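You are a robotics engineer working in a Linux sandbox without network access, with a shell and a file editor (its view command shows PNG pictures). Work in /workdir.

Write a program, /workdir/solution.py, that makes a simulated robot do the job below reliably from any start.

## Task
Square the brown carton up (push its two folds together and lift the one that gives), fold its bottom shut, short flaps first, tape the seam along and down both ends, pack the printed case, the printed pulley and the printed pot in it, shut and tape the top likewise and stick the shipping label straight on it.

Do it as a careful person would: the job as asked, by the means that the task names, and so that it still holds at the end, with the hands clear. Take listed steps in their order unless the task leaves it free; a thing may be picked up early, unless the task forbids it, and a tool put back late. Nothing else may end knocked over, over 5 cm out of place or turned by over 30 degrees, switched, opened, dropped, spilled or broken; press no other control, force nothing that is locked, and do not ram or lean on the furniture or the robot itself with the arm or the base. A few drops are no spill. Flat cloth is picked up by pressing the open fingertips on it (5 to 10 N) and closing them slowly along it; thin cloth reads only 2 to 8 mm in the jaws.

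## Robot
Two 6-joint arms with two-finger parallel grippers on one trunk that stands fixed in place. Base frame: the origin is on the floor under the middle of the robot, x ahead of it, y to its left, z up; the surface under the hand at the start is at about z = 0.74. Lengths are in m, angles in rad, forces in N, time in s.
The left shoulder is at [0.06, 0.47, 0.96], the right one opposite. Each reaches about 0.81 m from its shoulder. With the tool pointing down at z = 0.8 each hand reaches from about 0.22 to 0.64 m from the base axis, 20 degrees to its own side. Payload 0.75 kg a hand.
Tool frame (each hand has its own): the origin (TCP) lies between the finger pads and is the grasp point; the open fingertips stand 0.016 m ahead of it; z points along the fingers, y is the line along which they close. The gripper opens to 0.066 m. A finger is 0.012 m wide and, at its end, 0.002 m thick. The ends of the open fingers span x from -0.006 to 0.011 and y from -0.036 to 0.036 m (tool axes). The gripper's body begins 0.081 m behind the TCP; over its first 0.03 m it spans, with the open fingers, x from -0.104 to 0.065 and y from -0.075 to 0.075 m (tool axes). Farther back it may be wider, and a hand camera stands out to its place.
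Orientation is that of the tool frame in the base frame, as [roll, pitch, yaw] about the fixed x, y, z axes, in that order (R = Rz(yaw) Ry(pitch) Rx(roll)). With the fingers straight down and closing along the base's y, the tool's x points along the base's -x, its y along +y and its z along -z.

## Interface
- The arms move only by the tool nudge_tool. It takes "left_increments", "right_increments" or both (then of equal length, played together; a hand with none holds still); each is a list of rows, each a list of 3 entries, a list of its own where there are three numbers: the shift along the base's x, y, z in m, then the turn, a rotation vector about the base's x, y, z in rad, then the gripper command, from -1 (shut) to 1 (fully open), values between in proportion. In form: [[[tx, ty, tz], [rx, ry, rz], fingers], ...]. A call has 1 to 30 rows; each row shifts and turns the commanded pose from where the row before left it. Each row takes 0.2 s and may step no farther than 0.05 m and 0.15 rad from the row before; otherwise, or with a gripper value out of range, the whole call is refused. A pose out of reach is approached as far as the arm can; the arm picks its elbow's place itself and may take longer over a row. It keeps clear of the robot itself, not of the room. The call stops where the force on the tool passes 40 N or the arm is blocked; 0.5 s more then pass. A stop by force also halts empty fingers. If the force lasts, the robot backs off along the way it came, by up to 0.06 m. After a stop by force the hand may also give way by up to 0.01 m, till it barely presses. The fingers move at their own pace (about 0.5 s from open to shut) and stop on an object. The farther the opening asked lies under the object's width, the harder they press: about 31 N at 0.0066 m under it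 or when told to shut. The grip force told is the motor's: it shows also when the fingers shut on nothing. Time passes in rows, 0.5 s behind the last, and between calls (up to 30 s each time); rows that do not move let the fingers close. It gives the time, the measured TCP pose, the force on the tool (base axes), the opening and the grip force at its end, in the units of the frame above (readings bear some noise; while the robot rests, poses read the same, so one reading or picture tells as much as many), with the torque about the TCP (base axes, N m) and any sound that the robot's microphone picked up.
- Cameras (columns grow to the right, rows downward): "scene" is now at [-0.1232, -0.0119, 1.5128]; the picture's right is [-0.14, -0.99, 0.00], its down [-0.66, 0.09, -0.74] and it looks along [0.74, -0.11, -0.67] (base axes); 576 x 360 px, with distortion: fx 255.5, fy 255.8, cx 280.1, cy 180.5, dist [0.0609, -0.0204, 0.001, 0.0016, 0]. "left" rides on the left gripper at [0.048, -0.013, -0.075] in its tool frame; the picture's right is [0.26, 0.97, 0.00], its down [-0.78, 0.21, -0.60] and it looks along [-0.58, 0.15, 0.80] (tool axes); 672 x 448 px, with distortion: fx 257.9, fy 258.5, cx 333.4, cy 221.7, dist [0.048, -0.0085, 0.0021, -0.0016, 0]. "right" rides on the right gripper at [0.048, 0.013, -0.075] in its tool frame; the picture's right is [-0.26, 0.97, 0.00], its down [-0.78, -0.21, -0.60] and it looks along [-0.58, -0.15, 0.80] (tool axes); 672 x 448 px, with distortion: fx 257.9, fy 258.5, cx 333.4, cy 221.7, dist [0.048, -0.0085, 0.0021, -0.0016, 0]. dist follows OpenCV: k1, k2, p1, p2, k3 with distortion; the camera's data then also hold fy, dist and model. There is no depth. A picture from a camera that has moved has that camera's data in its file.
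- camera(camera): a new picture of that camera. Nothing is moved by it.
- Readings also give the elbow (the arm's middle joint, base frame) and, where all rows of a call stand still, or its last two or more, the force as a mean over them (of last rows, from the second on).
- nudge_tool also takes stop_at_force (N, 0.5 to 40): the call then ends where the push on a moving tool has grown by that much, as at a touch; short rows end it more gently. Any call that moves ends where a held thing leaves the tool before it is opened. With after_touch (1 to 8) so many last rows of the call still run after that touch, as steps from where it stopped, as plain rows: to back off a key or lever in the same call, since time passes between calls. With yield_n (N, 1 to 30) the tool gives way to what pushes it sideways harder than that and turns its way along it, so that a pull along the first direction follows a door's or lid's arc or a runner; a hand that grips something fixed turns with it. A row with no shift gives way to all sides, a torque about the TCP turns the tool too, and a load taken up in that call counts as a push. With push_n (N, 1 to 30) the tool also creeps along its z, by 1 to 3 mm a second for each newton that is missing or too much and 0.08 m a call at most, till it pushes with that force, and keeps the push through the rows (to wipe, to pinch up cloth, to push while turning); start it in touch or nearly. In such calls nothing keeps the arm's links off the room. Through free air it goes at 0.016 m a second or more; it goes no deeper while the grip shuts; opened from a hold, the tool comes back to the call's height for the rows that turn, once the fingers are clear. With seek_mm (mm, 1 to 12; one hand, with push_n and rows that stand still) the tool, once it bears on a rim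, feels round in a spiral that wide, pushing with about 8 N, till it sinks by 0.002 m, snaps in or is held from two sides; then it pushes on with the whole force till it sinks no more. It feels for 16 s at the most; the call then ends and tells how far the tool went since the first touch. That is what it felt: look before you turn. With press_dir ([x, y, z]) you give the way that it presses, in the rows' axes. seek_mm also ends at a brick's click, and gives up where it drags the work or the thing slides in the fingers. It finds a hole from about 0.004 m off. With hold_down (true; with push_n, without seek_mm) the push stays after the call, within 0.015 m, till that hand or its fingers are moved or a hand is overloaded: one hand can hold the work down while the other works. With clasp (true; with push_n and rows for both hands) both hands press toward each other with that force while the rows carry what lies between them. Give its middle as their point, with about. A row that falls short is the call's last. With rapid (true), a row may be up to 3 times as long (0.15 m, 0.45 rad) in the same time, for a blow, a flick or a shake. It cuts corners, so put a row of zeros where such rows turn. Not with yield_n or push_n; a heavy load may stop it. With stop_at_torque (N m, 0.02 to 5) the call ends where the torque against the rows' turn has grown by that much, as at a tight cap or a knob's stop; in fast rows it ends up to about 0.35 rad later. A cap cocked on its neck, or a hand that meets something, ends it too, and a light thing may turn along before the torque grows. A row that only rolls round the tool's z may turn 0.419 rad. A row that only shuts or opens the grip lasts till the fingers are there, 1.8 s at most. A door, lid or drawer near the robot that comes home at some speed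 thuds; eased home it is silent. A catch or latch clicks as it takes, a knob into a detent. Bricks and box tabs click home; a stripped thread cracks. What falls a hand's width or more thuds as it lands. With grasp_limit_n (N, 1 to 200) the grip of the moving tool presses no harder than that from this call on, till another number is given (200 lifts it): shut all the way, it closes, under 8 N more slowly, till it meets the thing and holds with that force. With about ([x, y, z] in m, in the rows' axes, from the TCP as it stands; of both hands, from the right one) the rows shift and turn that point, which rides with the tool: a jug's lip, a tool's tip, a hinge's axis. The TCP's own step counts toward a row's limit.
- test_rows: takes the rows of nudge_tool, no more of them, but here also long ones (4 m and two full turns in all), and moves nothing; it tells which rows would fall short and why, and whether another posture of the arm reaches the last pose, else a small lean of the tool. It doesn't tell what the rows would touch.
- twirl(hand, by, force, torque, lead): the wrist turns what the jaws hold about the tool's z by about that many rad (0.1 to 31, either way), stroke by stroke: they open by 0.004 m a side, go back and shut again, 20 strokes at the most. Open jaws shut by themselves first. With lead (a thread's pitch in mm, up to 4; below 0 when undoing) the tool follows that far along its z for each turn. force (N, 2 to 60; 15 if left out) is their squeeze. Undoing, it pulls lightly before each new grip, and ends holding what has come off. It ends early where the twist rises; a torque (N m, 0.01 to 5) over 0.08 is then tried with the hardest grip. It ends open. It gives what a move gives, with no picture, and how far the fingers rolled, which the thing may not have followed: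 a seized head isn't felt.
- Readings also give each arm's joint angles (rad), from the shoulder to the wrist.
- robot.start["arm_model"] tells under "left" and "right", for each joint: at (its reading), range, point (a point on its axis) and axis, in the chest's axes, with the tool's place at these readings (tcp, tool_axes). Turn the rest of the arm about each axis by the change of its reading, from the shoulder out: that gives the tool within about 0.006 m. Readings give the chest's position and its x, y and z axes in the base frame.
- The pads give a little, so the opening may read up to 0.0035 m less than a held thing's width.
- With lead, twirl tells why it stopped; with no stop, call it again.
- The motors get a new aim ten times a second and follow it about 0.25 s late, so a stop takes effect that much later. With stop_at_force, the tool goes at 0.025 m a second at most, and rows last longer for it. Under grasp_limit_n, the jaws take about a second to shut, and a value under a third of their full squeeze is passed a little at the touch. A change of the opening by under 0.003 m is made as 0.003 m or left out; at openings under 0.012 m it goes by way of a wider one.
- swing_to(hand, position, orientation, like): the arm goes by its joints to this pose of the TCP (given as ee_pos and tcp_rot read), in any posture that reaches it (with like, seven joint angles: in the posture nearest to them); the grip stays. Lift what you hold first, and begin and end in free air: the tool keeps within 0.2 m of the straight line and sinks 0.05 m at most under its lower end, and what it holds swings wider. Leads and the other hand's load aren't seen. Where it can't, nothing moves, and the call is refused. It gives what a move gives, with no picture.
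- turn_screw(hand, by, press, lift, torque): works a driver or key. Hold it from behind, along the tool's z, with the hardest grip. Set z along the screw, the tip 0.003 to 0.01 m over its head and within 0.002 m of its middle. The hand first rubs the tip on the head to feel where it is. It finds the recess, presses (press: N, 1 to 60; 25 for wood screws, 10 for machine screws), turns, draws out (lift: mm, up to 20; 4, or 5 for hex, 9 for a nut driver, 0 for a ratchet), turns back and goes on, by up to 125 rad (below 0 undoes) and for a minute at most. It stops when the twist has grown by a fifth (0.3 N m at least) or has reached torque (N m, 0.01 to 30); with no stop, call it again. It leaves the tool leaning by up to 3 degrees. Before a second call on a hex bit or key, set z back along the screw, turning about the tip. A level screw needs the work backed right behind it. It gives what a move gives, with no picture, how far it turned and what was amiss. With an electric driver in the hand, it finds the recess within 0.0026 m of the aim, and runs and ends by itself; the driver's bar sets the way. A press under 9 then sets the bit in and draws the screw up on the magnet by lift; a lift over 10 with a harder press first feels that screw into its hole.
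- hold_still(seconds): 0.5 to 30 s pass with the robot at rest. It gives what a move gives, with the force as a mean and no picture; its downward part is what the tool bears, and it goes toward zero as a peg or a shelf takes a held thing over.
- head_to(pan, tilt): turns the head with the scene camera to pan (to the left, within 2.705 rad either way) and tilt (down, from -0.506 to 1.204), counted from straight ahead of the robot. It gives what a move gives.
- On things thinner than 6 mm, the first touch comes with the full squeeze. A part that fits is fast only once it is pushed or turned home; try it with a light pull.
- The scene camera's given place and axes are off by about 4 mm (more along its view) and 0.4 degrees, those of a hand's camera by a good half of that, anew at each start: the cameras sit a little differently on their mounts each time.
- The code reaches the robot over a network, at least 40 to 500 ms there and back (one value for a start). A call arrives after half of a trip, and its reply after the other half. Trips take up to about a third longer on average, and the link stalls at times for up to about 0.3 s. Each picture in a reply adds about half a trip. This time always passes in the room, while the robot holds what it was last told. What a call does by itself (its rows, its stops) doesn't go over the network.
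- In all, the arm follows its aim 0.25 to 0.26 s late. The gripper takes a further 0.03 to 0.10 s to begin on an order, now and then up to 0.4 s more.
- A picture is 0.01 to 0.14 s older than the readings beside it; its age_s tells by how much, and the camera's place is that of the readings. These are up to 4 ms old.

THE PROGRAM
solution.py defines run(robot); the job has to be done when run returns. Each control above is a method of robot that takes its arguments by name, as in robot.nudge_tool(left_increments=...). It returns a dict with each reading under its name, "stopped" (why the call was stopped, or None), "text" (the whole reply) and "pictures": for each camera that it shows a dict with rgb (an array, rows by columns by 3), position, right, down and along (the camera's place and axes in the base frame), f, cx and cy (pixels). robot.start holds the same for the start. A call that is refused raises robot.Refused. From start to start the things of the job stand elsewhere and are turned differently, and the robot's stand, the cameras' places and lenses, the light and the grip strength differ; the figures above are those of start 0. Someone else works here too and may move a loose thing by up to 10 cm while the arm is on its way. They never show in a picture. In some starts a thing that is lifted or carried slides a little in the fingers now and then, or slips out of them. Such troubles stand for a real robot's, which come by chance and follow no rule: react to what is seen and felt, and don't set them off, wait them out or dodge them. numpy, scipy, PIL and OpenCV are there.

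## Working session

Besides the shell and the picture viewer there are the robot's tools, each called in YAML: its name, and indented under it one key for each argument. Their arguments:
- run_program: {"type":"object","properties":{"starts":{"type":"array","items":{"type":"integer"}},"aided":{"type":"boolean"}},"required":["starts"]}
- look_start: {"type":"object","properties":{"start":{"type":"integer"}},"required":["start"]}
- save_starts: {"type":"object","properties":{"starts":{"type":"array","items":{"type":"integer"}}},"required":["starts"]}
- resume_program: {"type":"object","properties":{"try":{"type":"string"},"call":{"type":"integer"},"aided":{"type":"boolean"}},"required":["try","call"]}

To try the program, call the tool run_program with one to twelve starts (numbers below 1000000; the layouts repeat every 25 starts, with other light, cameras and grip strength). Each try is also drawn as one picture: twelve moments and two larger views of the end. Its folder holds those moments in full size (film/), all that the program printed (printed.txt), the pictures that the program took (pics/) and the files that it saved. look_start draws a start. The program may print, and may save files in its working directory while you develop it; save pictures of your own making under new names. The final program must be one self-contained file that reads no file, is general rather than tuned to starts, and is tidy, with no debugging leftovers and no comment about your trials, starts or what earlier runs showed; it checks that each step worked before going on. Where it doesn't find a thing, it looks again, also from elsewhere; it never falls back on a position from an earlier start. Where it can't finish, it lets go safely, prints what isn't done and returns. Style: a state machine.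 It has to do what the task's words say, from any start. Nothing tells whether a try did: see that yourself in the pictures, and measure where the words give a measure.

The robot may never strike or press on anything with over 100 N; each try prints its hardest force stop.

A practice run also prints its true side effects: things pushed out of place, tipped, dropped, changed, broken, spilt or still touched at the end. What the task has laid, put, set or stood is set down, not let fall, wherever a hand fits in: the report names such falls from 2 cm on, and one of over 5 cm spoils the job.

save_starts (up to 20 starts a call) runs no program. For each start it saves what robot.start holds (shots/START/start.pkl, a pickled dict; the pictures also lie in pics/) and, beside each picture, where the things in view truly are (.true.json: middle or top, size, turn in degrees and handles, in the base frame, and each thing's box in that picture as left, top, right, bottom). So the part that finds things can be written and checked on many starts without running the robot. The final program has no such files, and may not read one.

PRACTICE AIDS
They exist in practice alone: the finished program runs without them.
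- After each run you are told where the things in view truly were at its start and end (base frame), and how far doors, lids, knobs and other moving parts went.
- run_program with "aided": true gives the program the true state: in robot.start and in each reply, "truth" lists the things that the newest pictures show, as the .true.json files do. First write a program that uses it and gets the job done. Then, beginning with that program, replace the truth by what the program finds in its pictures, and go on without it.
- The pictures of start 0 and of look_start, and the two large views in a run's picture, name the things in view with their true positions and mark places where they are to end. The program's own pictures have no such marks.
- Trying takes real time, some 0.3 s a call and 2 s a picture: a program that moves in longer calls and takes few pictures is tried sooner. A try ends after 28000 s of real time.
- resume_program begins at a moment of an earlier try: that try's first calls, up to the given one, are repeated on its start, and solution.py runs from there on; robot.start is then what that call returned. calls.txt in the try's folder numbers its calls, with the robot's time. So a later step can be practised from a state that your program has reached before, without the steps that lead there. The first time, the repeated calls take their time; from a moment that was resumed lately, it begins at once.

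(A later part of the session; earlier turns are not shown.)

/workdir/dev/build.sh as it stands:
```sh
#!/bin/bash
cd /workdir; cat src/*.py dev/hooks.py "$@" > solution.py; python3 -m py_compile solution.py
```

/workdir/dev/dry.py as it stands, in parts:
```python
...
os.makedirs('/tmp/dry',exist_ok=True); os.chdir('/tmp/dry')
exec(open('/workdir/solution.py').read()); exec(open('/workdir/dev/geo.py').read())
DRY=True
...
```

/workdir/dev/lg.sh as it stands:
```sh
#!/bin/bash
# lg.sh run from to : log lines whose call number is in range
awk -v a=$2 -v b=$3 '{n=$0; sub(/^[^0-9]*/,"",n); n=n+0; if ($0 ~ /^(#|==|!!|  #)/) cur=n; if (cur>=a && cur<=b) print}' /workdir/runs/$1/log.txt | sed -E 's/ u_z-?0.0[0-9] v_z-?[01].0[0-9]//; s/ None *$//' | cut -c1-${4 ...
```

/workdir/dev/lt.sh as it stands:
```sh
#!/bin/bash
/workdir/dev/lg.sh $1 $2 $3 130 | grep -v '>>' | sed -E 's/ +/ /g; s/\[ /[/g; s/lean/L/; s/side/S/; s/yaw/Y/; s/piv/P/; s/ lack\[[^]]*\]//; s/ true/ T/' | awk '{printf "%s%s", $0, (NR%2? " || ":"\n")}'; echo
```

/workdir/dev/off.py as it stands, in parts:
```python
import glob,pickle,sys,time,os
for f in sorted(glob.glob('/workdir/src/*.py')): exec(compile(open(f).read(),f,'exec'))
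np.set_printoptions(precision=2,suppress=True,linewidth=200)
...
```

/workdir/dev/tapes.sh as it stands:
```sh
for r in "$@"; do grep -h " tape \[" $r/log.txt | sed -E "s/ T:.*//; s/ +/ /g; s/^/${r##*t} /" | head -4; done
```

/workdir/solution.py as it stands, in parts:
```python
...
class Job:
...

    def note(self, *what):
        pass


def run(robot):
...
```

```bash
cd /workdir; echo 'def run(robot): full(robot,limit=4)' > /tmp/x.py; dev/build.sh /tmp/x.py; cat src/g_paths.py
```

```text
# ---------------------------------------------------------------- paths of the hands

def side(hand):
    return 1 if hand == "left" else -1


def from_shoulder(hand, point):
    return unit((point - vec(0.06, 0.47 * side(hand), 0)) * LEVEL)


def looking(place, target, roll):
    """Tool pose that puts the hand's camera at a place, with a point in the free part of its picture."""
    R = axes(target - place, -heading(roll)) @ about_y(rad(16))
    return place - R @ vec(0.048, 0, -0.075), R


def surveying(hand, place, target, roll):
    mirror = vec(1, side(hand), 1)
    return looking(mirror * place, mirror * (*target, TABLE), roll * side(hand))


def drag_paths(stops, height=0.0):
    """Shut fingertips on the flat or the sealed carton, as it goes through these places."""
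    paths = {}
    for h in HANDS:
        points = [(c.lid - 0.003 * Z if c.up else c.foot + 0.012 * Z) - 0.09 * side(h) * c.u + height * Z
                  for c in stops]
        paths[h] = [tip_at(p, tilted(from_shoulder(h, p), np.clip(250 * (norm(
            (p - vec(0.06, 0.47 * side(h), 0)) * LEVEL) - 0.47), 12, 45))) for p in points]
    return paths


def opened(carton, slide, shear=90):
    """The lying carton at a stage of its opening. It slides to the right, which makes room on its left."""
    along = [slide * np.interp(s, (20, 80), (0, 1)) + 0.075 * np.cos(rad(s)) for s in (carton.shear, shear)]
    return carton.but(place=carton.centre + (along[1] - along[0]) * carton.u, shear=shear)


def fold_poses(carton, slide, shear, gap=0.0, lift=0.0):
    """Open fingers at the two folds of the opening carton, so far off them and over them.

    The flat carton gives only if it is pushed at the height of its creases. Later the right fingers'
    sides bear on their fold from above, so that they can go on alone once the walls stand upright.
    """
    u, a = carton.u, rad(shear)
    left_fold = opened(carton, slide, shear).foot - (0.11 + 0.075 * np.cos(a)) * u
    right_fold = left_fold + (0.22 + 0.15 * np.cos(a) + 0.002 * np.sin(a)) * u + (0.0027 + 0.153 * np.sin(a)) * Z
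    lean = np.interp(shear, (45, 85), (20, 44))
    depth = np.interp(shear, (25, 45, 85), (0, 0.008, 0.014))
    return {"left": tip_at(left_fold - gap * u + (lift + 0.01 * np.sin(rad(lean))) * Z,
                           tilted(u, lean), vec(-0.001, 0, 0.016)),
            "right": tip_at(right_fold + gap * u + lift * Z, tilted(-u, np.interp(shear, (20, 45, 85), (24, 5, -12))),
                            vec(-0.001 - 0.21 * depth, 0, 0.016 - depth))}


def stand_frames(tube, goal):
    """Middle and axes of the carton while it is lifted and turned bottom up."""
    frames = []
    for angle, height in ((0, 0.0785), (16, 0.135), (35, 0.18), (60, 0.18), (92, 0.16), (92, 0.12)):
        f = np.clip((angle - 16) / 74, 0, 1)
        frames.append((tube.foot + (goal.foot - tube.foot) * f + height * Z,
                       about_z(wrap(goal.yaw - tube.yaw) * f) @ turn(tube.u, -rad(angle)) @ tube.R))
    return frames


def stand_path(tube, goal):
    """The left hand takes the upper bottom flap of the lying carton, and stands the carton up by it."""
    a = rad(50)
    held = axes(vec(np.sin(a), np.cos(a), 0), vec(np.cos(a), -np.sin(a), 0))
    grasp = vec(0.075 * np.cos(rad(tube.shear)), -0.098, 0.075 * np.sin(rad(tube.shear)) + 0.002)
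    path = [tip_at(middle + R @ grasp, R @ held, vec(0.004, 0, 0.008)) for middle, R in stand_frames(tube, goal)]
    path[0] = tip_at(tube.centre + tube.R @ grasp, path[1][1], vec(0.004, 0, 0.008))
    back = -0.075 * tube.R @ held[:, 2]
    return [shifted(path[0], back + 0.08 * Z), shifted(path[0], back + 0.012 * Z)] + path


def short_flap_paths(carton):
    """The inner fingertip of each open hand bends a short flap in, until the hand straddles flap and wall."""
    hinge, paths = carton.centre + Carton.SHORT_HINGE * Z, {h: [] for h in HANDS}
    for h, (inward, height) in itertools.product(HANDS, (
            (-0.035, 0.1), (-0.025, 0.062), (0, 0.06), (0.026, 0.048), (0.04, 0.025), (0.042, 0), (0.035, -0.03))):
        out, late = -side(h) * carton.u, np.interp(inward, (-0.025, 0.026), (0, 1))
        lean = -0.21 * out + 0.1 * carton.n if h == "left" else -0.21 * late * out + (0.45 - 0.21 * late) * carton.n
        R = axes(lean - Z, carton.n)
        inner = vec(0.004, -0.034 * np.sign(R[:, 1] @ out), 0.016)
        paths[h].append(tip_at(hinge + (0.11 - inward) * out + height * Z, R, inner))
    return paths


def over_lid(carton, way, lean, *places):
    """Poses with the fingertips at places along the lid, across it and over it.

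    The tool leans toward a direction that is counted from the carton's length.
    """
    R = tilted(heading(carton.yaw + rad(way)), lean)
    return [tip_at(carton.lid + np.array(place) @ np.array([carton.u, carton.n, Z]), R) for place in places]


def long_flap_paths(carton):
    """The right hand backs the carton up while the left folds the far flap; then the right folds the near
    one, and the left takes over both with open fingers."""
    return [("right", over_lid(carton, 90, 38, (-0.02, -0.12, 0.11), (-0.02, -0.12, 0.026), (-0.02, -0.083, 0.026))),
            ("left", over_lid(carton, -18, 40, (-0.04, 0.125, 0.12), (-0.04, 0.125, 0.056), (-0.04, 0.048, 0.054),
                              (-0.04, 0.02, 0.042), (-0.04, 0.012, 0.026), (-0.04, 0.024, 0))),
            ("right", over_lid(carton, 90, 38, (-0.02, -0.115, 0.026), (0, -0.115, 0.06), (0, -0.058, 0.058),
                               (0, -0.032, 0.044), (0, -0.023, 0.026), (0, -0.03, 0),
                               (0, -0.03, 0.04), (0, -0.12, 0.1))),
            ("left", over_lid(carton, -18, 40, (-0.04, 0.038, 0.076))
             + over_lid(carton, 0, 35, (-0.09, 0.004, 0.076), (-0.09, 0.002, 0)))]


class Hold:
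    """How the tape gun sits in the right hand: its nose sinks as it is lifted."""
    GRASP = vec(-0.061, -0.016, -0.003)
    PIVOT = 52                                      # degrees; the more, the longer the handle lies between the pads
    WEIGHT, GIVE = 4.5, 0.13                        # N, and rad for each N m about the roll's axis

    def __init__(self, pivot=PIVOT, roller=None):
        self.pivot = pivot
        self.R = about_y(-rad(pivot)) * (1, -1, -1)
        self.middle = self.R @ (0.025 * X - self.GRASP)
        self.roller = self.R @ (ROLLER - self.GRASP) if roller is None else roller

    def pose(self, carton, place, lean, steer=0.0, force=np.zeros(3)):
        """The roller at a place on the carton's track, the handle leaning ahead.

        The pads give, so the hand turns farther than the gun when the roller presses.
        """
        G = about_z(-steer) @ axes(-carton.n, -Z * np.cos(rad(lean)) + carton.u * np.sin(rad(lean)))
        p, R = tip_at(carton.lid + carton.track @ place, G @ self.R.T, self.roller)
        torque = np.cross(R @ self.roller, force) + np.cross(R @ self.middle, self.WEIGHT * Z)
        return p, turn(carton.n, self.GIVE * torque @ carton.n) @ R


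def gun_path(gun, roll=0, pivot=Hold.PIVOT):
    """From over the lying gun down to its handle, and up again while its nose stays on the table.

    The wrist is near one end of its roll; `roll` tells which, if that is settled.
    """
    middle, yaw = gun
    grasp = middle + about_z(yaw) @ Hold.GRASP
    askew = wrap(yaw - bearing(from_shoulder("right", grasp)))
    roll = np.copysign(1, roll or askew)
    way = heading(yaw - askew + roll * max(roll * askew, rad(11)))
    R = axes(-Z, way)
    path = [(grasp + height * Z, R) for height in (0.13, 0.045, 0)]
    for angle in (pivot / 3, pivot * 2 / 3, *np.linspace(pivot, 70, 4)):
        a = rad(angle)
        path.append((grasp + (0.21 * np.sin(a) - 0.019) * Z,
                     turn(np.cross(Z, way), rad(max(0, angle - pivot))) @ R))
    return path + [shifted(path[-1], 0.04 * Z)]


def swung(first, last, way):
    """From one pose to another by a turn round the vertical, to the left (1) or to the right (-1).

    It rises first and travels late.
    """
    angle = way * (way * (bearing(last[1][:, 1]) - bearing(first[1][:, 1])) % (2 * np.pi))
    return [(first[0] + (last[0] - first[0]) * (f * f, f * f, min(1, 1.5 * f)),
             about_z(angle * f) @ between(first, (last[0], about_z(-angle) @ last[1]), f)[1])
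            for f in np.linspace(0, 1, 16)]


def clasping(middle, A, lean, gap=0.0):
    """Open fingertips of both hands on the long walls of the carton, whose axes are A.

    The tips hold only while they stand nearly square on the card.
    """
    poses = {}
    for h, roll in zip(HANDS, (163, 25)):
        out, line = side(h) * Y, about_y(rad(roll)) @ X
        z = np.cross(out, line) * np.sin(rad(lean)) - out * np.cos(rad(lean))
        poses[h] = tip_at(middle + A @ ((Carton.WIDTH / 2 + Carton.BOARD + gap) * out - 0.02 * Z),
                          A @ axes(z, np.cross(line, z)))
    return poses


def turning_frames(start, goal):
    """Middle and axes of the carton, and the hands' lean, while it is turned over in the air."""
    high = vec(0.385, -0.01, 0.98)
    stages = ([(start.centre + height * Z, start.yaw, 0, -12) for height in (0, 0.06)]
              + [(high, rad(-15), 45 * k, 4 * k - 8) for k in range(5)]
              + [(goal.centre + height * Z, goal.yaw, 180, 12) for height in (0.08, 0.015, -0.002)])
    return [(middle, about_z(yaw) @ about_y(-rad(angle)), lean) for middle, yaw, angle, lean in stages]


def turning_paths(start, goal):
    frames = turning_frames(start, goal)
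    (a, A, first), (b, B, last) = frames[0], frames[-1]
    poses = ([clasping(a + 0.1 * Z, A, first - 20, 0.025), clasping(a, A, first, 0.015)]
             + [clasping(*frame) for frame in frames]
             + [clasping(b + 0.005 * Z, B, last, 0.015), clasping(b + 0.13 * Z, B, last + 25, 0.03)])
    return {h: [pose[h] for pose in poses] for h in HANDS}


def holding(name, foot, way, lean, sign):
    """The left hand on a part whose foot is at a point. The pot is taken by its wall, to this side of it."""
    return tip_at(foot + GRASP_HEIGHT[name] * Z, tilted(way, lean), vec(0.004, 0.023 * sign * (name == "pot"), 0.006))


def picking_path(name, foot, way, lean, sign):
    return [holding(name, foot + height * Z - back * way, way, lean, sign)
            for height, back in ((0.19, 0.03), (0.09, 0.02), (0.04, 0.005), (0, 0))]


OPENING = {"case": 1, "pulley": 1, "pot": -0.05}
GRASP_HEIGHT = {"case": 0.021, "pulley": 0.018, "pot": 0.028}
GRASPED = {"case": (0.045, 0.056), "pulley": (0.044, 0.055), "pot": (0.002, 0.012)}
# Places along and across the carton, near its middle, where the short flaps do not sweep.
SLOTS = {"case": (0, 0.03), "pulley": (-0.028, -0.035), "pot": (0.028, -0.035)}


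def packing_path(carton, name, sign):
    """The gripper is too broad to go in upright: it leans, and sets the part down by the wall it points at."""
    along, across = SLOTS[name] * vec(1, sign)
    path = []
    for f, height, roll in ((0.2, 0.21, 16), (0.6, 0.17, 10), (1, 0.11, 0), (1, 0.015, 0)):
        p, R = holding(name, carton.foot + f * (along * carton.u + across * carton.n) + height * Z,
                       np.sign(across) * carton.n, 28, sign)
        path.append((p, turn(carton.n, -rad(roll)) @ R))
    return path


def towing_paths(stops):
    """The left hand pinches the left short flap of the standing carton, as that goes through these places."""
    return {"left": [tip_at(c.centre - 0.112 * c.u + (Carton.SHORT_HINGE + Carton.FLAP - 0.022) * Z,
                            tilted(c.up * c.rise, 10 if c.up > 0 else 24)) for c in stops]}


def beside_path(carton):
    """The left hand makes way for the tape gun, and holds the lid down next to the seam."""
    return (over_lid(carton, 0, 35, (-0.095, 0.002, 0.03), (-0.115, 0.05, 0.07), (-0.09, 0.12, 0.07))
            + over_lid(carton, -50, 50, (-0.01, 0.09, 0.04), (-0.01, 0.055, 0.025), (-0.01, 0.055, 0)))


def pinching(label, grasp, pitch, ahead=0.0, back=0.0, height=0.0):
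    """The right hand on the near end of a label that lies at (middle, bearing); or so far from there.

    grasp tells how many degrees askew the hand points, and to which side its camera stands.
    """
    (middle, yaw), (askew, roll) = label, grasp
    way, a = heading(yaw), rad(pitch)
    R = turn(way * np.sin(a) + Z * np.cos(a), rad(askew)) @ axes(way * np.cos(a) - Z * np.sin(a), roll * np.cross(Z, way))
    return tip_at(middle + (0.017 - LABEL_SIZE[0] / 2 + ahead) * way - back * R[:, 2] + height * Z, R)


LABEL_PLACE = vec(-0.008, -0.03, 0)       # on the right half of the lid, along the seam


def label_place(carton):
    return carton.lid + about_z(carton.yaw) @ LABEL_PLACE, carton.yaw


def peeling_path(label, grasp, pitch):
    return [pinching(label, grasp, pitch, *stage) for stage in (
        (0, 0.05, 0.12), (0, 0.05), (), (-0.03, 0, 0.02), (-0.05, 0, 0.07), (-0.05, 0, 0.17))]


def laying_path(place, grasp):
    """The hanging end lands first, and stays where it is while the hand sinks. Then the fingers draw out."""
    path = [pinching(place, grasp, *stage) for stage in (
        (20, 0.012, 0, 0.13), (-3, 0, 0, 0.11), (18, 0.014, 0, 0.065), (18, 0.014, 0, 0.05), (22, 0.005, 0, 0.03),
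        (27, 0.001, 0, 0.014), (27, 0, 0.035, 0.008))]
    return path + [shifted(path[-1], 0.09 * heading(place[1] - np.pi / 2) + 0.06 * Z)]


def smoothing_path(carton):
    """The left fingertips come down on the label's far end, and stroke it down to and fro."""
    return over_lid(carton, -60, 50, *(LABEL_PLACE + np.array([
        (0, 0.14, 0.1), (0.03, 0, 0.04), (0.03, 0, 0), (0.03, 0.014, 0), (-0.036, 0.014, 0), (-0.036, -0.014, 0),
        (0.036, -0.014, 0), (0.036, -0.014, 0.03), (0, 0.14, 0.1)])))


END = Carton.LENGTH / 2 + Carton.BOARD
# The roller's way: its place on the track, and the lean of the gun.
TAPE_WAY = (((-0.15, 0, 0.035), 6), ((-0.15, 0, -0.045), -2), ((-0.125, 0, 0.02), -2), ((0.035, 0, 0.012), 8),
            ((0.08, 0, 0.012), 47), ((0.13, 0, 0.012), 47), ((0.15, 0, -0.045), 56), ((0.15, 0, 0.05), 28))


# ---------------------------------------------------------------- plans
# A plan gives the points of the room that a piece of work takes up, and its (hand, path) pairs.

def shape(*cartons):
    return np.vstack([carton.edges(0.04)[0] for carton in cartons])


def opening(carton, slide):
    shears = [carton.shear] + [s for s in (20, 45, 65, 85, 110, 135) if s > carton.shear]
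    stages = [(carton.shear, 0.025, 0.09), (carton.shear, 0.025)] + [(s,) for s in shears]
    poses = [fold_poses(carton, slide, *stage) for stage in stages]
    tube = opened(carton, slide)
    return (shape(*(opened(carton, slide, shear) for shear in shears)),
            [("left", [pose["left"] for pose in poses[:-2]]), ("right", [pose["right"] for pose in poses]),
             ("left", stand_path(tube, tube)[:4])])


def closing(carton, _):
    roller = carton.lid + np.array([(a, b, -0.068) for a in (-0.16, 0.14, 0.17) for b in (-0.035, 0.035)]) @ (
        np.array([carton.u, carton.n, Z]))
    moves = [("right", [Hold().pose(carton, *stage) for stage in TAPE_WAY]), ("left", beside_path(carton))]
    moves += list(short_flap_paths(carton).items()) + long_flap_paths(carton)
    return np.vstack([shape(carton), roller]), moves + (clasp(carton, _)[1] if carton.up < 0 else [])


def clasp(carton, _):
    paths = turning_paths(carton, carton)
    return shape(carton), [(h, paths[h][:4] if carton.up < 0 else paths[h][-5:]) for h in HANDS]


def packing(carton, sign):
    return shape(carton), [("left", packing_path(carton, name, sign)) for name in SLOTS]


def labelling(carton, grasp):
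    return shape(carton), [("right", laying_path(label_place(carton), grasp)), ("left", smoothing_path(carton))]
```

run_program:
  starts: [25,27,28,29,30,31]
  aided: true

```text
start 25: the program ran to its end; ended at 889 s after 533 calls; force stops 0; side effects: none; picture: runs/130_start25/film.png
truly, at the start (base frame, m): brown carton middle [0.429, -0.052, 0.742], turned -85.0 degrees; printed case middle [0.451, 0.305, 0.763], turned -118.0 degrees; brown carton inside top [0.385, -0.055, 0.818], turned -85.0 degrees; printed pulley middle [0.53, 0.253, 0.764], turned -124.0 degrees; printed pot middle [0.609, 0.201, 0.769], turned -124.0 degrees; shipping label middle [0.61, -0.303, 0.815], turned -103.0 degrees; brown carton back bottom flap middle [0.352, -0.208, 0.751], turned to 0.0 degrees (shut 90.0, open 0.0); brown carton back wall middle [0.441, -0.201, 0.751], turned to 178.0 degrees (shut 90.0, open 0.0); brown carton front bottom flap middle [0.341, -0.059, 0.742], turned to 0.0 degrees (shut 90.0, open 0.0); brown carton back top flap middle [0.53, -0.194, 0.751], turned to 0.0 degrees (shut 90.0, open 0.0); brown carton left bottom flap middle [0.342, -0.023, 0.748], turned to 0.0 degrees (shut 90.0, open 0.0); brown carton left wall middle [0.426, -0.017, 0.748], turned to 2.0 degrees (shut 90.0, open 0.0); brown carton front top flap middle [0.518, -0.045, 0.742], turned to 0.0 degrees (shut 90.0, open 0.0); brown carton left top flap middle [0.511, -0.01, 0.748], turned to 0.0 degrees (shut 90.0, open 0.0); parts board middle [0.53, 0.253, 0.744], turned -124.0 degrees; label feeder middle [0.635, -0.309, 0.777], turned -103.0 degrees
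truly, at the end (base frame, m): brown carton middle [0.397, -0.15, 0.792], turned 153.0 degrees; shipping label middle [0.404, -0.097, 0.845], turned -114.0 degrees; red tape gun middle [0.488, -0.505, 0.769], turned 2.0 degrees
truly, parts that move: brown carton back bottom flap turns from 90 (shut) to 0 (open) degrees: 0 at the start, -8.4 to 90.5 on the way, 90.1 at the end; brown carton back wall turns from 90 (shut) to 0 (open) degrees: 178 at the start, 45 to 178 on the way, 92.4 at the end; brown carton front bottom flap turns from 90 (shut) to 0 (open) degrees: 0 at the start, -8.8 to 90.5 on the way, 90.1 at the end; brown carton back top flap turns from 90 (shut) to 0 (open) degrees: 0 at the start, -0.2 to 90.4 on the way, 90.2 at the end; brown carton left bottom flap turns from 90 (shut) to 0 (open) degrees: 0 at the start, 0 to 172 on the way, 89.7 at the end; brown carton left wall turns from 90 (shut) to 0 (open) degrees: 2 at the start, 2 to 135 on the way, 87.6 at the end; brown carton front top flap turns from 90 (shut) to 0 (open) degrees: 0 at the start, -1.4 to 90.3 on the way, 90.2 at the end; brown carton left top flap turns from 90 (shut) to 0 (open) degrees: 0 at the start, 0 to 172 on the way, 91.2 at the end
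END None

start 27: the program ran to its end; ended at 891 s after 542 calls; force stops 1, the hardest at 40 N; side effects: none; picture: runs/130_start27/film.png
truly, at the start (base frame, m): brown carton middle [0.49, 0.021, 0.742], turned -107.0 degrees; printed case middle [0.532, 0.338, 0.763], turned -109.0 degrees; brown carton inside top [0.448, 0.034, 0.818], turned -107.0 degrees; printed pulley middle [0.618, 0.297, 0.764], turned -115.0 degrees; printed pot middle [0.704, 0.256, 0.769], turned -115.0 degrees; shipping label middle [0.664, -0.221, 0.815], turned -66.0 degrees; brown carton back bottom flap middle [0.361, -0.096, 0.751], turned to 0.0 degrees (shut 90.0, open 0.0); brown carton left bottom flap middle [0.42, 0.08, 0.748], turned to 0.0 degrees (shut 90.0, open 0.0); brown carton front bottom flap middle [0.405, 0.047, 0.742], turned to 0.0 degrees (shut 90.0, open 0.0); brown carton back wall middle [0.446, -0.122, 0.751], turned to 178.0 degrees (shut 90.0, open 0.0); brown carton left wall middle [0.501, 0.054, 0.748], turned to 2.0 degrees (shut 90.0, open 0.0); brown carton back top flap middle [0.53, -0.149, 0.751], turned to 0.0 degrees (shut 90.0, open 0.0); parts board middle [0.618, 0.297, 0.744], turned -115.0 degrees; brown carton left top flap middle [0.582, 0.029, 0.748], turned to 0.0 degrees (shut 90.0, open 0.0); brown carton front top flap middle [0.575, -0.005, 0.742], turned to 0.0 degrees (shut 90.0, open 0.0)
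truly, at the end (base frame, m): brown carton middle [0.402, -0.142, 0.792], turned 149.0 degrees; shipping label middle [0.411, -0.094, 0.845], turned -119.0 degrees
truly, parts that move: brown carton back bottom flap turns from 90 (shut) to 0 (open) degrees: 0 at the start, -10.2 to 90.4 on the way, 90.1 at the end; brown carton left bottom flap turns from 90 (shut) to 0 (open) degrees: 0 at the start, 0 to 172 on the way, 89.8 at the end; brown carton front bottom flap turns from 90 (shut) to 0 (open) degrees: 0 at the start, -7.9 to 90.5 on the way, 90 at the end; brown carton back wall turns from 90 (shut) to 0 (open) degrees: 178 at the start, 45 to 178 on the way, 92.6 at the end; brown carton left wall turns from 90 (shut) to 0 (open) degrees: 2 at the start, 2 to 135 on the way, 87.4 at the end; brown carton back top flap turns from 90 (shut) to 0 (open) degrees: 0 at the start, 0 to 90.4 on the way, 90.2 at the end; brown carton left top flap turns from 90 (shut) to 0 (open) degrees: 0 at the start, 0 to 172 on the way, 92.9 at the end; brown carton front top flap turns from 90 (shut) to 0 (open) degrees: 0 at the start, -1.1 to 90.4 on the way, 90.3 at the end
!! FAILED 483 put_gun an arm was stopped: stopped in row 4 (right hand): the force on the tool passed its limit at 40 N (the readings are from after the stop); 
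END None

start 28: the program ran to its end; ended at 1601 s after 927 calls; force stops 5, the hardest at 40 N; side effects: none; picture: runs/130_start28/film.png
truly, at the start (base frame, m): brown carton middle [0.469, 0.002, 0.742], turned -108.0 degrees; printed case middle [0.505, 0.244, 0.763], turned 46.0 degrees; brown carton inside top [0.426, 0.015, 0.818], turned -108.0 degrees; printed pulley middle [0.444, 0.317, 0.764], turned 40.0 degrees; printed pot middle [0.383, 0.389, 0.769], turned 40.0 degrees; shipping label middle [0.625, -0.279, 0.815], turned -83.0 degrees; parts board middle [0.444, 0.317, 0.744], turned 40.0 degrees; brown carton back bottom flap middle [0.338, -0.114, 0.751], turned to 0.0 degrees (shut 90.0, open 0.0); brown carton left bottom flap middle [0.398, 0.061, 0.748], turned to 0.0 degrees (shut 90.0, open 0.0); brown carton front bottom flap middle [0.384, 0.029, 0.742], turned to 0.0 degrees (shut 90.0, open 0.0); brown carton back wall middle [0.423, -0.141, 0.751], turned to 178.0 degrees (shut 90.0, open 0.0); brown carton left wall middle [0.479, 0.035, 0.748], turned to 2.0 degrees (shut 90.0, open 0.0); brown carton back top flap middle [0.507, -0.168, 0.751], turned to 0.0 degrees (shut 90.0, open 0.0); brown carton left top flap middle [0.56, 0.009, 0.748], turned to 0.0 degrees (shut 90.0, open 0.0); brown carton front top flap middle [0.553, -0.026, 0.742], turned to 0.0 degrees (shut 90.0, open 0.0)
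truly, at the end (base frame, m): brown carton middle [0.383, -0.074, 0.792], turned 153.0 degrees; shipping label middle [0.386, -0.025, 0.845], turned -119.0 degrees; red tape gun middle [0.454, -0.495, 0.769], turned 10.0 degrees
truly, parts that move: brown carton back bottom flap turns from 90 (shut) to 0 (open) degrees: 0 at the start, -7.2 to 90.5 on the way, 90.1 at the end; brown carton left bottom flap turns from 90 (shut) to 0 (open) degrees: 0 at the start, 0 to 172 on the way, 89.8 at the end; brown carton front bottom flap turns from 90 (shut) to 0 (open) degrees: 0 at the start, -6.1 to 90.6 on the way, 90.1 at the end; brown carton back wall turns from 90 (shut) to 0 (open) degrees: 178 at the start, 45 to 178 on the way, 92.3 at the end; brown carton left wall turns from 90 (shut) to 0 (open) degrees: 2 at the start, 2 to 135 on the way, 87.7 at the end; brown carton back top flap turns from 90 (shut) to 0 (open) degrees: 0 at the start, 0 to 90.5 on the way, 90.3 at the end; brown carton left top flap turns from 90 (shut) to 0 (open) degrees: 0 at the start, 0 to 172 on the way, 94.1 at the end; brown carton front top flap turns from 90 (shut) to 0 (open) degrees: 0 at the start, -1.5 to 90.4 on the way, 90.4 at the end
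!! FAILED 578 tape_second_half the right arm cannot follow its path
!! FAILED 694 tape_second_half the right arm cannot follow its path
!! FAILED 838 tape_second_half an arm was stopped: stopped in row 3 (right hand): the force on the tool passed its limit at 40 N (the readings are from after th
END None

start 29: the program ran to its end; ended at 1061 s after 684 calls; force stops 0; side effects: none; picture: runs/130_start29/film.png
truly, at the start (base frame, m): brown carton middle [0.431, -0.067, 0.742], turned -106.0 degrees; printed case middle [0.461, 0.16, 0.763], turned -84.0 degrees; brown carton inside top [0.388, -0.055, 0.818], turned -106.0 degrees; printed pulley middle [0.556, 0.16, 0.764], turned -90.0 degrees; printed pot middle [0.651, 0.16, 0.769], turned -90.0 degrees; shipping label middle [0.61, -0.289, 0.815], turned -94.0 degrees; brown carton back bottom flap middle [0.305, -0.187, 0.751], turned to 0.0 degrees (shut 90.0, open 0.0); brown carton front bottom flap middle [0.345, -0.043, 0.742], turned to 0.0 degrees (shut 90.0, open 0.0); brown carton back wall middle [0.39, -0.211, 0.751], turned to 178.0 degrees (shut 90.0, open 0.0); brown carton left bottom flap middle [0.358, -0.01, 0.748], turned to 0.0 degrees (shut 90.0, open 0.0); brown carton left wall middle [0.44, -0.033, 0.748], turned to 2.0 degrees (shut 90.0, open 0.0); brown carton back top flap middle [0.476, -0.235, 0.751], turned to 0.0 degrees (shut 90.0, open 0.0); brown carton front top flap middle [0.516, -0.091, 0.742], turned to 0.0 degrees (shut 90.0, open 0.0); brown carton left top flap middle [0.522, -0.056, 0.748], turned to 0.0 degrees (shut 90.0, open 0.0); parts board middle [0.556, 0.16, 0.744], turned -90.0 degrees; label feeder middle [0.636, -0.291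, 0.777], turned -94.0 degrees
truly, at the end (base frame, m): brown carton middle [0.392, -0.158, 0.792], turned 151.0 degrees; shipping label middle [0.402, -0.11, 0.845], turned -121.0 degrees; red tape gun middle [0.456, -0.472, 0.769], turned 6.0 degrees
truly, parts that move: brown carton back bottom flap turns from 90 (shut) to 0 (open) degrees: 0 at the start, -9 to 90.4 on the way, 90.1 at the end; brown carton front bottom flap turns from 90 (shut) to 0 (open) degrees: 0 at the start, -3.4 to 90.5 on the way, 90.1 at the end; brown carton back wall turns from 90 (shut) to 0 (open) degrees: 178 at the start, 45 to 178 on the way, 92.3 at the end; brown carton left bottom flap turns from 90 (shut) to 0 (open) degrees: 0 at the start, 0 to 172 on the way, 89.8 at the end; brown carton left wall turns from 90 (shut) to 0 (open) degrees: 2 at the start, 2 to 135 on the way, 87.7 at the end; brown carton back top flap turns from 90 (shut) to 0 (open) degrees: 0 at the start, -0.8 to 90.5 on the way, 90.3 at the end; brown carton front top flap turns from 90 (shut) to 0 (open) degrees: 0 at the start, -1.7 to 90.5 on the way, 90.4 at the end; brown carton left top flap turns from 90 (shut) to 0 (open) degrees: 0 at the start, 0 to 172 on the way, 94.5 at the end
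END None

start 30: the program ran to its end; ended at 900 s after 549 calls; force stops 2, the hardest at 49 N; side effects: carton back top is still touched; pc gun is still touched; picture: runs/130_start30/film.png
truly, at the start (base frame, m): brown carton middle [0.377, 0.071, 0.742], turned -113.0 degrees; printed case middle [0.564, 0.456, 0.763], turned 137.0 degrees; brown carton inside top [0.335, 0.088, 0.818], turned -113.0 degrees; printed pulley middle [0.493, 0.394, 0.764], turned 131.0 degrees; printed pot middle [0.422, 0.331, 0.769], turned 131.0 degrees; shipping label middle [0.565, -0.132, 0.815], turned -97.0 degrees; parts board middle [0.493, 0.394, 0.744], turned 131.0 degrees; brown carton back bottom flap middle [0.237, -0.033, 0.751], turned to 0.0 degrees (shut 90.0, open 0.0); brown carton back wall middle [0.318, -0.067, 0.751], turned to 178.0 degrees (shut 90.0, open 0.0); brown carton front bottom flap middle [0.295, 0.105, 0.742], turned to 0.0 degrees (shut 90.0, open 0.0); brown carton left bottom flap middle [0.312, 0.136, 0.748], turned to 0.0 degrees (shut 90.0, open 0.0); brown carton left wall middle [0.39, 0.103, 0.748], turned to 2.0 degrees (shut 90.0, open 0.0); brown carton back top flap middle [0.4, -0.102, 0.751], turned to 0.0 degrees (shut 90.0, open 0.0); brown carton front top flap middle [0.458, 0.036, 0.742], turned to 0.0 degrees (shut 90.0, open 0.0); brown carton left top flap middle [0.469, 0.07, 0.748], turned to 0.0 degrees (shut 90.0, open 0.0); label feeder middle [0.591, -0.136, 0.777], turned -97.0 degrees
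truly, at the end (base frame, m): brown carton middle [0.323, -0.046, 0.792], turned 149.0 degrees; shipping label middle [0.565, -0.132, 0.815], turned -97.0 degrees; brown carton back top flap middle [0.377, 0.056, 0.843], turned to 90.5 degrees (shut 90.0, open 0.0); brown carton back wall middle [0.397, 0.089, 0.792], turned to 92.4 degrees (shut 90.0, open 0.0); brown carton right top flap middle [0.297, 0.061, 0.835], turned to 96.5 degrees (shut 90.0, open 0.0); red tape gun middle [0.19, 0.12, 0.961], turned -33.0 degrees; brown carton front top flap middle [0.342, -0.013, 0.843], turned to 90.3 degrees (shut 90.0, open 0.0); brown carton right wall middle [0.264, 0.079, 0.792], turned to 87.6 degrees (shut 90.0, open 0.0); brown carton left wall middle [0.455, -0.036, 0.792], turned to 87.6 degrees (shut 90.0, open 0.0); label feeder middle [0.591, -0.136, 0.777], turned -97.0 degrees; parts board middle [0.493, 0.394, 0.744], turned 131.0 degrees; leaflet middle [0.804, 0.127, 0.873], turned -100.0 degrees
truly, parts that move: brown carton back bottom flap turns from 90 (shut) to 0 (open) degrees: 0 at the start, -21.6 to 90.5 on the way, 90.1 at the end; brown carton back wall turns from 90 (shut) to 0 (open) degrees: 178 at the start, 45 to 178 on the way, 92.4 at the end; brown carton front bottom flap turns from 90 (shut) to 0 (open) degrees: 0 at the start, -23.2 to 90.6 on the way, 90.2 at the end; brown carton left bottom flap turns from 90 (shut) to 0 (open) degrees: 0 at the start, 0 to 172 on the way, 89.9 at the end; brown carton left wall turns from 90 (shut) to 0 (open) degrees: 2 at the start, 2 to 135 on the way, 87.6 at the end; brown carton back top flap turns from 90 (shut) to 0 (open) degrees: 0 at the start, -0.4 to 90.5 on the way, 90.5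 at the end; brown carton front top flap turns from 90 (shut) to 0 (open) degrees: 0 at the start, -2.9 to 90.4 on the way, 90.3 at the end; brown carton left top flap turns from 90 (shut) to 0 (open) degrees: 0 at the start, 0 to 172 on the way, 94.4 at the end
!! FAILED 96 fold_short an arm was stopped: stopped in row 3 (left hand): the force on the tool passed its limit at 45 N (the readings are from after the stop);
!! FAILED 115 place_open the flap is not in the fingers
!! FAILED 130 place_open the flap is not in the fingers
!! FAILED 147 fold_short an arm was stopped: stopped in row 3 (left hand): the force on the tool passed its limit at 49 N (the readings are from after the stop)
!! FAILED 549 tape_second_half the right arm cannot follow its path
GIVE UP recover
END None

start 31: the program ran to its end; ended at 886 s after 556 calls; force stops 0; side effects: none; picture: runs/130_start31/film.png
truly, at the start (base frame, m): brown carton middle [0.372, -0.018, 0.742], turned 6.0 degrees; printed case middle [0.364, 0.386, 0.763], turned -105.0 degrees; brown carton inside top [0.377, -0.062, 0.818], turned 6.0 degrees; printed pulley middle [0.452, 0.352, 0.764], turned -111.0 degrees; printed pot middle [0.541, 0.318, 0.769], turned -111.0 degrees; shipping label middle [0.616, -0.233, 0.815], turned -81.0 degrees; parts board middle [0.452, 0.352, 0.744], turned -111.0 degrees; brown carton left top flap middle [0.329, 0.064, 0.748], turned to 0.0 degrees (shut 90.0, open 0.0); brown carton front top flap middle [0.364, 0.071, 0.742], turned to 0.0 degrees (shut 90.0, open 0.0); brown carton back top flap middle [0.513, 0.086, 0.751], turned to 0.0 degrees (shut 90.0, open 0.0); brown carton left wall middle [0.337, -0.021, 0.748], turned to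 2.0 degrees (shut 90.0, open 0.0); brown carton left bottom flap middle [0.346, -0.106, 0.748], turned to 0.0 degrees (shut 90.0, open 0.0); brown carton front bottom flap middle [0.381, -0.106, 0.742], turned to 0.0 degrees (shut 90.0, open 0.0); brown carton back wall middle [0.521, -0.003, 0.751], turned to 178.0 degrees (shut 90.0, open 0.0); brown carton back bottom flap middle [0.53, -0.091, 0.751], turned to 0.0 degrees (shut 90.0, open 0.0)
truly, at the end (base frame, m): brown carton middle [0.389, -0.16, 0.792], turned 153.0 degrees; shipping label middle [0.395, -0.114, 0.845], turned -117.0 degrees; red tape gun middle [0.475, -0.475, 0.769], turned 15.0 degrees; parts board middle [0.452, 0.352, 0.744], turned -111.0 degrees
truly, parts that move: brown carton left top flap turns from 90 (shut) to 0 (open) degrees: 0 at the start, 0 to 172 on the way, 95 at the end; brown carton front top flap turns from 90 (shut) to 0 (open) degrees: 0 at the start, -4.9 to 90.4 on the way, 90.1 at the end; brown carton back top flap turns from 90 (shut) to 0 (open) degrees: 0 at the start, 0 to 90.5 on the way, 90.3 at the end; brown carton left wall turns from 90 (shut) to 0 (open) degrees: 2 at the start, 2 to 135 on the way, 87.5 at the end; brown carton left bottom flap turns from 90 (shut) to 0 (open) degrees: 0 at the start, 0 to 172 on the way, 89.8 at the end; brown carton front bottom flap turns from 90 (shut) to 0 (open) degrees: 0 at the start, -15.9 to 90.4 on the way, 90.1 at the end; brown carton back wall turns from 90 (shut) to 0 (open) degrees: 178 at the start, 45 to 178 on the way, 92.5 at the end; brown carton back bottom flap turns from 90 (shut) to 0 (open) degrees: 0 at the start, -12 to 90.4 on the way, 90.1 at the end
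END None
```

```bash
cd /workdir; cat > dev/final.py <<'E'
import glob,re
s=''.join(open(f).read() for f in sorted(glob.glob('/workdir/src/*.py')))
s=s.replace('''
    def note(self, *what):
        pass
''','')
out=[l for l in s.split('\n') if not re.match(r'\s*(self\.note|feel|gshow|cshow)\(',l)]
open('/workdir/solution.py','w').write('\n'.join(out))
E
python3 dev/final.py; python3 -m py_compile solution.py; grep -n "robot.T\|note(" solution.py; python3 -m pyflakes solution.py 2>&1 | head; wc solution.py; for r in 130_start25 130_start27 130_start28 130_start29 130_start30 130_start31; do dev/tapes.sh runs/$r; done
```

```text
python3.13: No module named pyflakes
  2093  12715 103085 solution.py
25 #235 tape [11 12 12 12 13 13] 0.171 21 [16 14 13 12 12 11] 
25 #497 tape [12 10 9 10 9 10] 0.162 21 [13 12 11 11 9 9] 
27 #231 tape [15 15 16 15 16 17] 0.169 21 [17 14 14 15 13 11] 
27 #505 tape [12 12 12 11 11 10] 0.163 21 [19 17 17 17 16 16] 
28 #235 tape [13 14 14 15 14 15] -0.0149 22 [-13 -14 -14 -14 -14 -13] 
28 #374 tape [15 15 15 16] 0.177 22 [15 16 14 13] 
28 #599 tape [9 6 5 4 4 3] 0.172 18 [-10 -13 -14 -13 -10 -6] 
28 #715 tape [12 5 4 2] 0.169 16 [-10 -13 -14 -13] 
29 #222 tape [10 10 11 11 12 -2] 0.173 18 [14 14 13 13 13 13] 
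29 #354 tape [ 9 9 10 13] 0.175 12 [14 14 13 13] 
29 #645 tape [18 10 10 7 7 9] 0.17 21 [13 12 11 11 10 9] 
30 #308 tape [11 11 11 14 12 15] 0.165 17 [13 17 14 14 14 14] 
31 #266 tape [ 9 9 10 10 10 11] 0.165 20 [13 12 12 12 11 12] 
31 #521 tape [10 9 8 8 8 10] 0.16 21 [14 14 13 13 11 11] 
```

```bash
cd /workdir; grep -n "^==" runs/130_start28/log.txt | awk '{printf "%s %s; ", $2,$4}'; echo; dev/lt.sh 130_start28 500 600
```

```text
#29 place_flat; #29 open_up; #58 stand_up; #78 place_open; #78 fold_short; #94 fold_long; #111 take_gun; #129 aim_gun; #134 tape_first_half; #179 tape_second_half; #215 put_gun; #229 check_tape; #235 fold_long; #252 take_gun; #269 aim_gun; #274 tape_first_half; #319 tape_second_half; #354 put_gun; #368 check_tape; #374 turn_over; #403 place_open; #403 seek_part; #404 pick_part; #413 put_part; #420 check_part; #425 seek_part; #426 pick_part; #436 put_part; #443 check_part; #447 seek_part; #448 pick_part; #458 put_part; #466 check_part; #470 place_open; #470 fold_short; #486 fold_long; #502 take_gun; #522 aim_gun; #527 tape_first_half; #567 tape_second_half; #578 recover; #579 put_gun; #593 check_tape; #599 fold_long; #615 take_gun; #634 aim_gun; #639 tape_first_half; #683 tape_second_half; #694 recover; #695 put_gun; #709 check_tape; #715 fold_long; #734 take_gun; #754 aim_gun; #759 tape_first_half; #803 tape_second_half; #838 recover; #839 put_gun; #872 check_tape; #879 place_shut; #891 take_label; #901 lay_label; #921 smooth_label; #927 None; 
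#501 held l:lag[-4 7 -4] F[-2 3 22] r:lag[4 1 0] F[-5 -1 -8] T:[358 12 792] y151 s88 B90/90/90/90 T94/94/90/90 || #502 seam C[355 18]y-28s90 0.388 T:[358 12 792] y151 s88 B90/90/90/90 T94/94/90/90
== #502 t=831 take_gun || #505 gun [8 -7 0] 9.04 [0.455, -0.479, 0.769] 9
#510 gun [-1 -1 0] 8.9 [0.455, -0.479, 0.769] 9 || #512 gun width 0.0218 13.2
== #522 t=869 aim_gun || #523 [-150 35] at[-151 2 42] st0 T[-149 -4 36] L8 S-1 Y-2 P52 M-0.01 w21.8
#524 [-150 35] at[-151 1 31] st0 T[-149 -9 26] L8 S0 Y1 P52 M0.18 w21.8 || #525 sight [0 -6 -7] -1.08 0.627
#526 [-150 35] at[-152 0 40] st0 T[-149 -1 40] L8 S0 Y-1 P52 M0.09 w21.8 || #527 sight [0 0 -2] 0 0.655
== #527 t=872 tape_first_half || #528 [-148 -36] at[-149 2 -32] st0 T[-146 4 -29] L-0 S0 Y-3 P52 M0.16 w21.8
#529 [-148 -36] at[-149 1 -35] st0 T[-147 4 -33] L-0 S-0 Y-3 P53 M0.02 w21.8 || #530 [-145 -36] at[-143 0 -41] st0 T[-141 0 -39] L-1 S1 Y-2 P52 M0.18 w21.8
#531 [-142 -36] at[-141 0 -41] st0 T[-136 -2 -38] L-1 S1 Y-0 P52 M0.04 w21.8 || #532 [-139 -36] at[-138 -2 -38] st0 T[-136 0 -35] L-1 S1 Y-4 P52 M0.02 w21.8
#533 [-136 -36] at[-136 0 -36] st0 T[-132 2 -33] L-1 S1 Y-4 P52 M0.01 w21.8 || #534 [-133 -36] at[-134 -1 -37] st0 T[-130 2 -34] L-1 S1 Y-4 P53 M0.25 w21.8
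#535 [-130 -36] at[-132 -1 -38] st0 T[-131 -4 -36] L-0 S2 Y1 P52 M0.21 w21.8 || #536 [-127 -36] at[-132 0 -36] st0 T[-128 2 -33] L-1 S1 Y-2 P52 M-0.01 w21.8
#537 [-124 -36] at[-131 -1 -35] st0 T[-129 1 -33] L1 S1 Y-1 P52 M-0.20 w21.8 || #538 [-121 -36] at[-130 -1 -35] st0 T[-129 0 -33] L2 S1 Y-1 P52 M-0.38 w21.8
#539 [-118 -36] at[-122 -1 -35] st0 T[-128 -1 -35] L4 S1 Y1 P52 rip M-0.40 w22.1 || #540 [-118 -43] at[-120 1 -42] st0 T[-129 -1 -40] L5 S1 Y1 P52 M-0.49 w22.1
#541 [-118 -30] at[-118 -1 -34] st0 T[-127 -1 -33] L5 S1 Y2 P52 M-0.64 w22.4 || #542 [-118 -20] at[-118 -1 -21] st0 T[-129 0 -22] L5 S1 Y0 P52 M-0.57 w22.4
#543 [-118 -10] at[-118 0 -8] st0 T[-127 1 -8] L5 S1 Y-1 P52 M-0.65 w22.4 || #544 [-118 0] at[-113 3 2] st0 T[-125 0 2] L5 S1 Y3 P52 M-0.44 w22.4
#545 [-118 10] at[-106 1 13] st0 T[-104 5 14] L-0 S0 Y-3 P53 M0.04 w21.8 || #546 [-118 20] at[-112 1 26] st0 T[-110 0 27] L-0 S0 Y2 P53 M-0.08 w21.8
#547 [-104 20] at[-99 0 14] st0 T[-98 4 15] L2 S-0 Y-1 P53 M0.23 w21.8 || #548 [-102 12] at[-99 -5 8] st0 T[-100 1 10] L6 S0 Y-2 P53 rip M0.30 w21.8
#549 sight [0 0 0] -0.541 0.595 || #550 [-92 12] at[-96 -4 9] st0 T[-97 -3 10] L7 S1 Y3 P53 rip M0.09 w21.8
#551 [-82 12] at[-81 -1 8] st0 T[-81 1 10] L6 S1 Y-0 P53 M0.08 w21.8 || #552 sight [0 4 0] -0.541 0.595
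#553 [-72 12] at[-74 0 9] st-3 T[-75 0 10] L7 S1 Y6 P53 rip M-0.13 w21.8 || #554 [-62 12] at[-62 3 10] st-3 T[-64 5 10] L7 S0 Y2 P53 M0.08 w21.8
#555 [-52 12] at[-52 0 9] st-3 T[-54 4 10] L7 S0 Y2 P53 rip M0.14 w21.8 || #556 sight [0 3 0] 0 0.594
#557 [-42 12] at[-44 0 9] st-2 T[-44 3 9] L7 S0 Y0 P53 M0.11 w21.8 || #558 [-32 12] at[-31 1 9] st-2 T[-32 3 9] L7 S-0 Y-0 P53 rip M0.07 w21.8
#559 [-22 12] at[-23 0 9] st-2 T[-24 3 9] L8 S0 Y1 P53 rip M0.06 w21.8 || #560 sight [0 2 0] 0.541 0.582
#561 [-12 12] at[-13 -1 9] st-1 T[-13 1 10] L8 S0 Y-1 P53 M0.06 w21.8 || #562 [-2 12] at[-1 -1 8] st-1 T[1 1 10] L8 S-0 Y1 P54 rip M0.05 w21.8
#563 [8 12] at[10 0 8] st-1 T[13 2 10] L8 S-0 Y-1 P53 M0.08 w21.8 || #564 sight [0 2 0] 0 0.603
#565 [18 12] at[16 -1 8] st-1 T[17 1 9] L9 S-0 Y-1 P53 rip M0.03 w21.8 || #566 [28 12] at[30 -1 8] st-1 T[32 1 9] L9 S-0 Y-1 P53 rip M0.11 w21.8
#567 sight [0 0 0] 0 0.603 || == #567 t=914 tape_second_half
#571 [38 12] at[36 1 10] st0 T[38 -2 10] L10 S1 Y1 P53 M-0.01 w21.8 || #572 [48 12] at[50 1 10] st0 T[59 3 10] L18 S-0 Y-2 P53 rip M-0.18 w21.8
#573 [58 12] at[58 2 13] st0 T[76 3 11] L28 S0 Y-1 P53 rip M-0.50 w21.8 || #574 [68 12] at[70 0 14] st0 T[84 0 11] L42 S-0 Y-2 P53 M-0.89 w22.8
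#575 [78 12] at[79 -1 12] st0 T[88 -2 12] L46 S1 Y-0 P52 rip M-0.80 w23.1 || #576 [90 12] at[91 0 11] st0 T[100 0 11] L46 S-0 Y-1 P53 M-0.51 w23.1
#577 [97 12] at[98 -1 10] st0 T[106 -1 11] L46 S0 Y-2 P52 M-0.58 w23.1 || #578 [104 12] at[112 -3 2] st0 T[144 0 -14] L37 S0 Y-1 P54 M0.62 w22.4
!! FAILED 578 tape_second_half the right arm cannot follow its path || == #578 t=934 recover
== #579 t=936 put_gun || == #593 t=968 check_tape
#598 see C[359 16]y-28s90 0.427  || #599 feeder [632 -276 815] 1.24
#599 tape [9 6 5 4 4 3] 0.172 18 [-10 -13 -14 -13 -10 -6]  || == #599 t=981 fold_long
```

```bash
cd /workdir; for s in 25 27 28 29 30 31; do echo "-- $s"; grep " goal " runs/130_start$s/log.txt | cut -c1-70 | tr '\n' '|'; echo; done; sed -n '/^== #58 /,/^== #170 /p' runs/130_start30/log.txt | cut -c1-190 | head -90
```

```text
-- 25
#29 goal C[ 400 -120]y-95s2 0.1 0.49 |#68 goal C[380 -50]y-30s82  T:[ 402 -174  818] y-92 s80 u_z-0.00 v_z0.|#86 goal C[383 -46]y-30s78 0.921  T:[385 -42 867] y-34 s90 u_z0.00 v_z|#235 goal C[384 -39]y-33s88 |#235 goal C[360  50]y-25s92 |#266 goal C[366  48]y-22s88 1 |#338 goal C[430 -90]y-25s88 1 |#497 goal C[423 -80]y-26s90 ((25, 1), 18) |
-- 27
#29 goal C[468 -52]y-107s2 0.13 0.321 |#59 goal C[390 -60]y-30s85  T:[ 440 -129  818] y-107 s80 u_z-0.00 v_z-|#78 goal C[392 -52]y-31s78 0.749  T:[389 -43 867] y-35 s90 u_z0.00 v_z|#231 goal C[394 -49]y-33s88 |#231 goal C[400  60]y-30s92 |#260 goal C[401  60]y-30s88 1  T:[400  64 792] y152 s90 u_z0.00 v_z1.0|#330 goal C[440 -80]y-29s88 1  T:[399  64 792] y152 s90 u_z0.00 v_z1.0|#505 goal C[436 -77]y-31s90 ((15, -1), 33) |
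-- 28
#29 goal C[450 -67]y-107s2 0.1 0.655 |#58 goal C[370 -60]y-30s78  T:[ 423 -123  819] y-107 s81 u_z-0.00 v_z0|#78 goal C[376 -61]y-30s78 0.983  T:[372 -62 867] y-34 s90 u_z0.00 v_z|#374 goal C[378 -61]y-31s87  T:[375 -65 866] y-32 s90 u_z0.00 v_z-1.00|#374 goal C[360  20]y-25s93  T:[375 -65 866] y-32 s90 u_z0.00 v_z-1.00|#403 goal C[361  20]y-26s88 0.772 |#470 goal C[360  15]y-26s88 0.403 |#879 goal C[420   0]y-30s90 ((25, 1), 18) |
-- 29
#29 goal C[ 413 -140]y-105s2 0.07 0.751 |#57 goal C[380 -90]y-30s82  T:[ 397 -161  819] y-105 s80 u_z-0.00 v_z0|#77 goal C[388 -91]y-30s78 0.571  T:[384 -85 867] y-34 s90 u_z0.00 v_z|#354 goal C[390 -90]y5s89  T:[391 -87 867] y-31 s90 u_z0.00 v_z-1.00 B|#365 goal C[390 -90]y5s89  T:[393 -90 866] y2 s90 u_z-0.00 v_z-1.00 B9|#374 goal C[395 -88]y5s89  T:[395 -91 866] y5 s90 u_z-0.00 v_z-1.00 B9|#374 goal C[350 -70]y-25s91  T:[395 -91 866] y5 s90 u_z-0.00 v_z-1.00 |#406 goal C[340  20]y-25s86 1 |#487 goal C[430 -90]y-25s90 1 |#645 goal C[425 -87]y-29s88 ((25, -1), 18) |
-- 30
#29 goal C[370   0]y-95s2 0.1 -0.38 |#40 goal C[364   0]y-102s2 0.1 0.82 |#66 goal C[360 -40]y-25s76 |#86 goal C[365 -32]y-26s74 0.675  T:[368 -30 867] y-30 s90 u_z0.00 v_z|#107 goal C[360 -60]y-25s81 1 |#124 goal C[360 -60]y-25s81 1 |#139 goal C[359 -19]y-25s81 0.416 |#158 goal C[354 -14]y-25s86 0.448  T:[352 -18 866] y-28 s90 u_z0.00 v_|#308 goal C[370   0]y-25s92 |#318 goal C[368  -3]y-25s92 |#318 goal C[360  60]y-25s88 |#347 goal C[356  63]y-28s88 1 |#426 goal C[370  20]y-25s88 0.361 |
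-- 31
#29 goal C[400 -70]y-101s2 0.1 0.249 |#40 goal C[410 -60]y-89s2 0.1 1 |#50 goal C[410 -70]y-89s2 0.1 1 |#97 goal C[380 -50]y-30s78  T:[ 415 -132  818] y-86 s80 u_z-0.00 v_z-0|#115 goal C[389 -49]y-29s76 0.595  T:[391 -45 867] y-35 s90 u_z0.00 v_|#266 goal C[389 -57]y-30s88 |#266 goal C[370  80]y-25s92 |#294 goal C[372  81]y-25s88 1  T:[376  81 792] y156 s90 u_z0.00 v_z1.0|#362 goal C[420 -80]y-25s88 0.91  T:[375  80 792] y156 s90 u_z0.00 v_z|#521 goal C[418 -87]y-27s88 ((25, -1), 18) |
```

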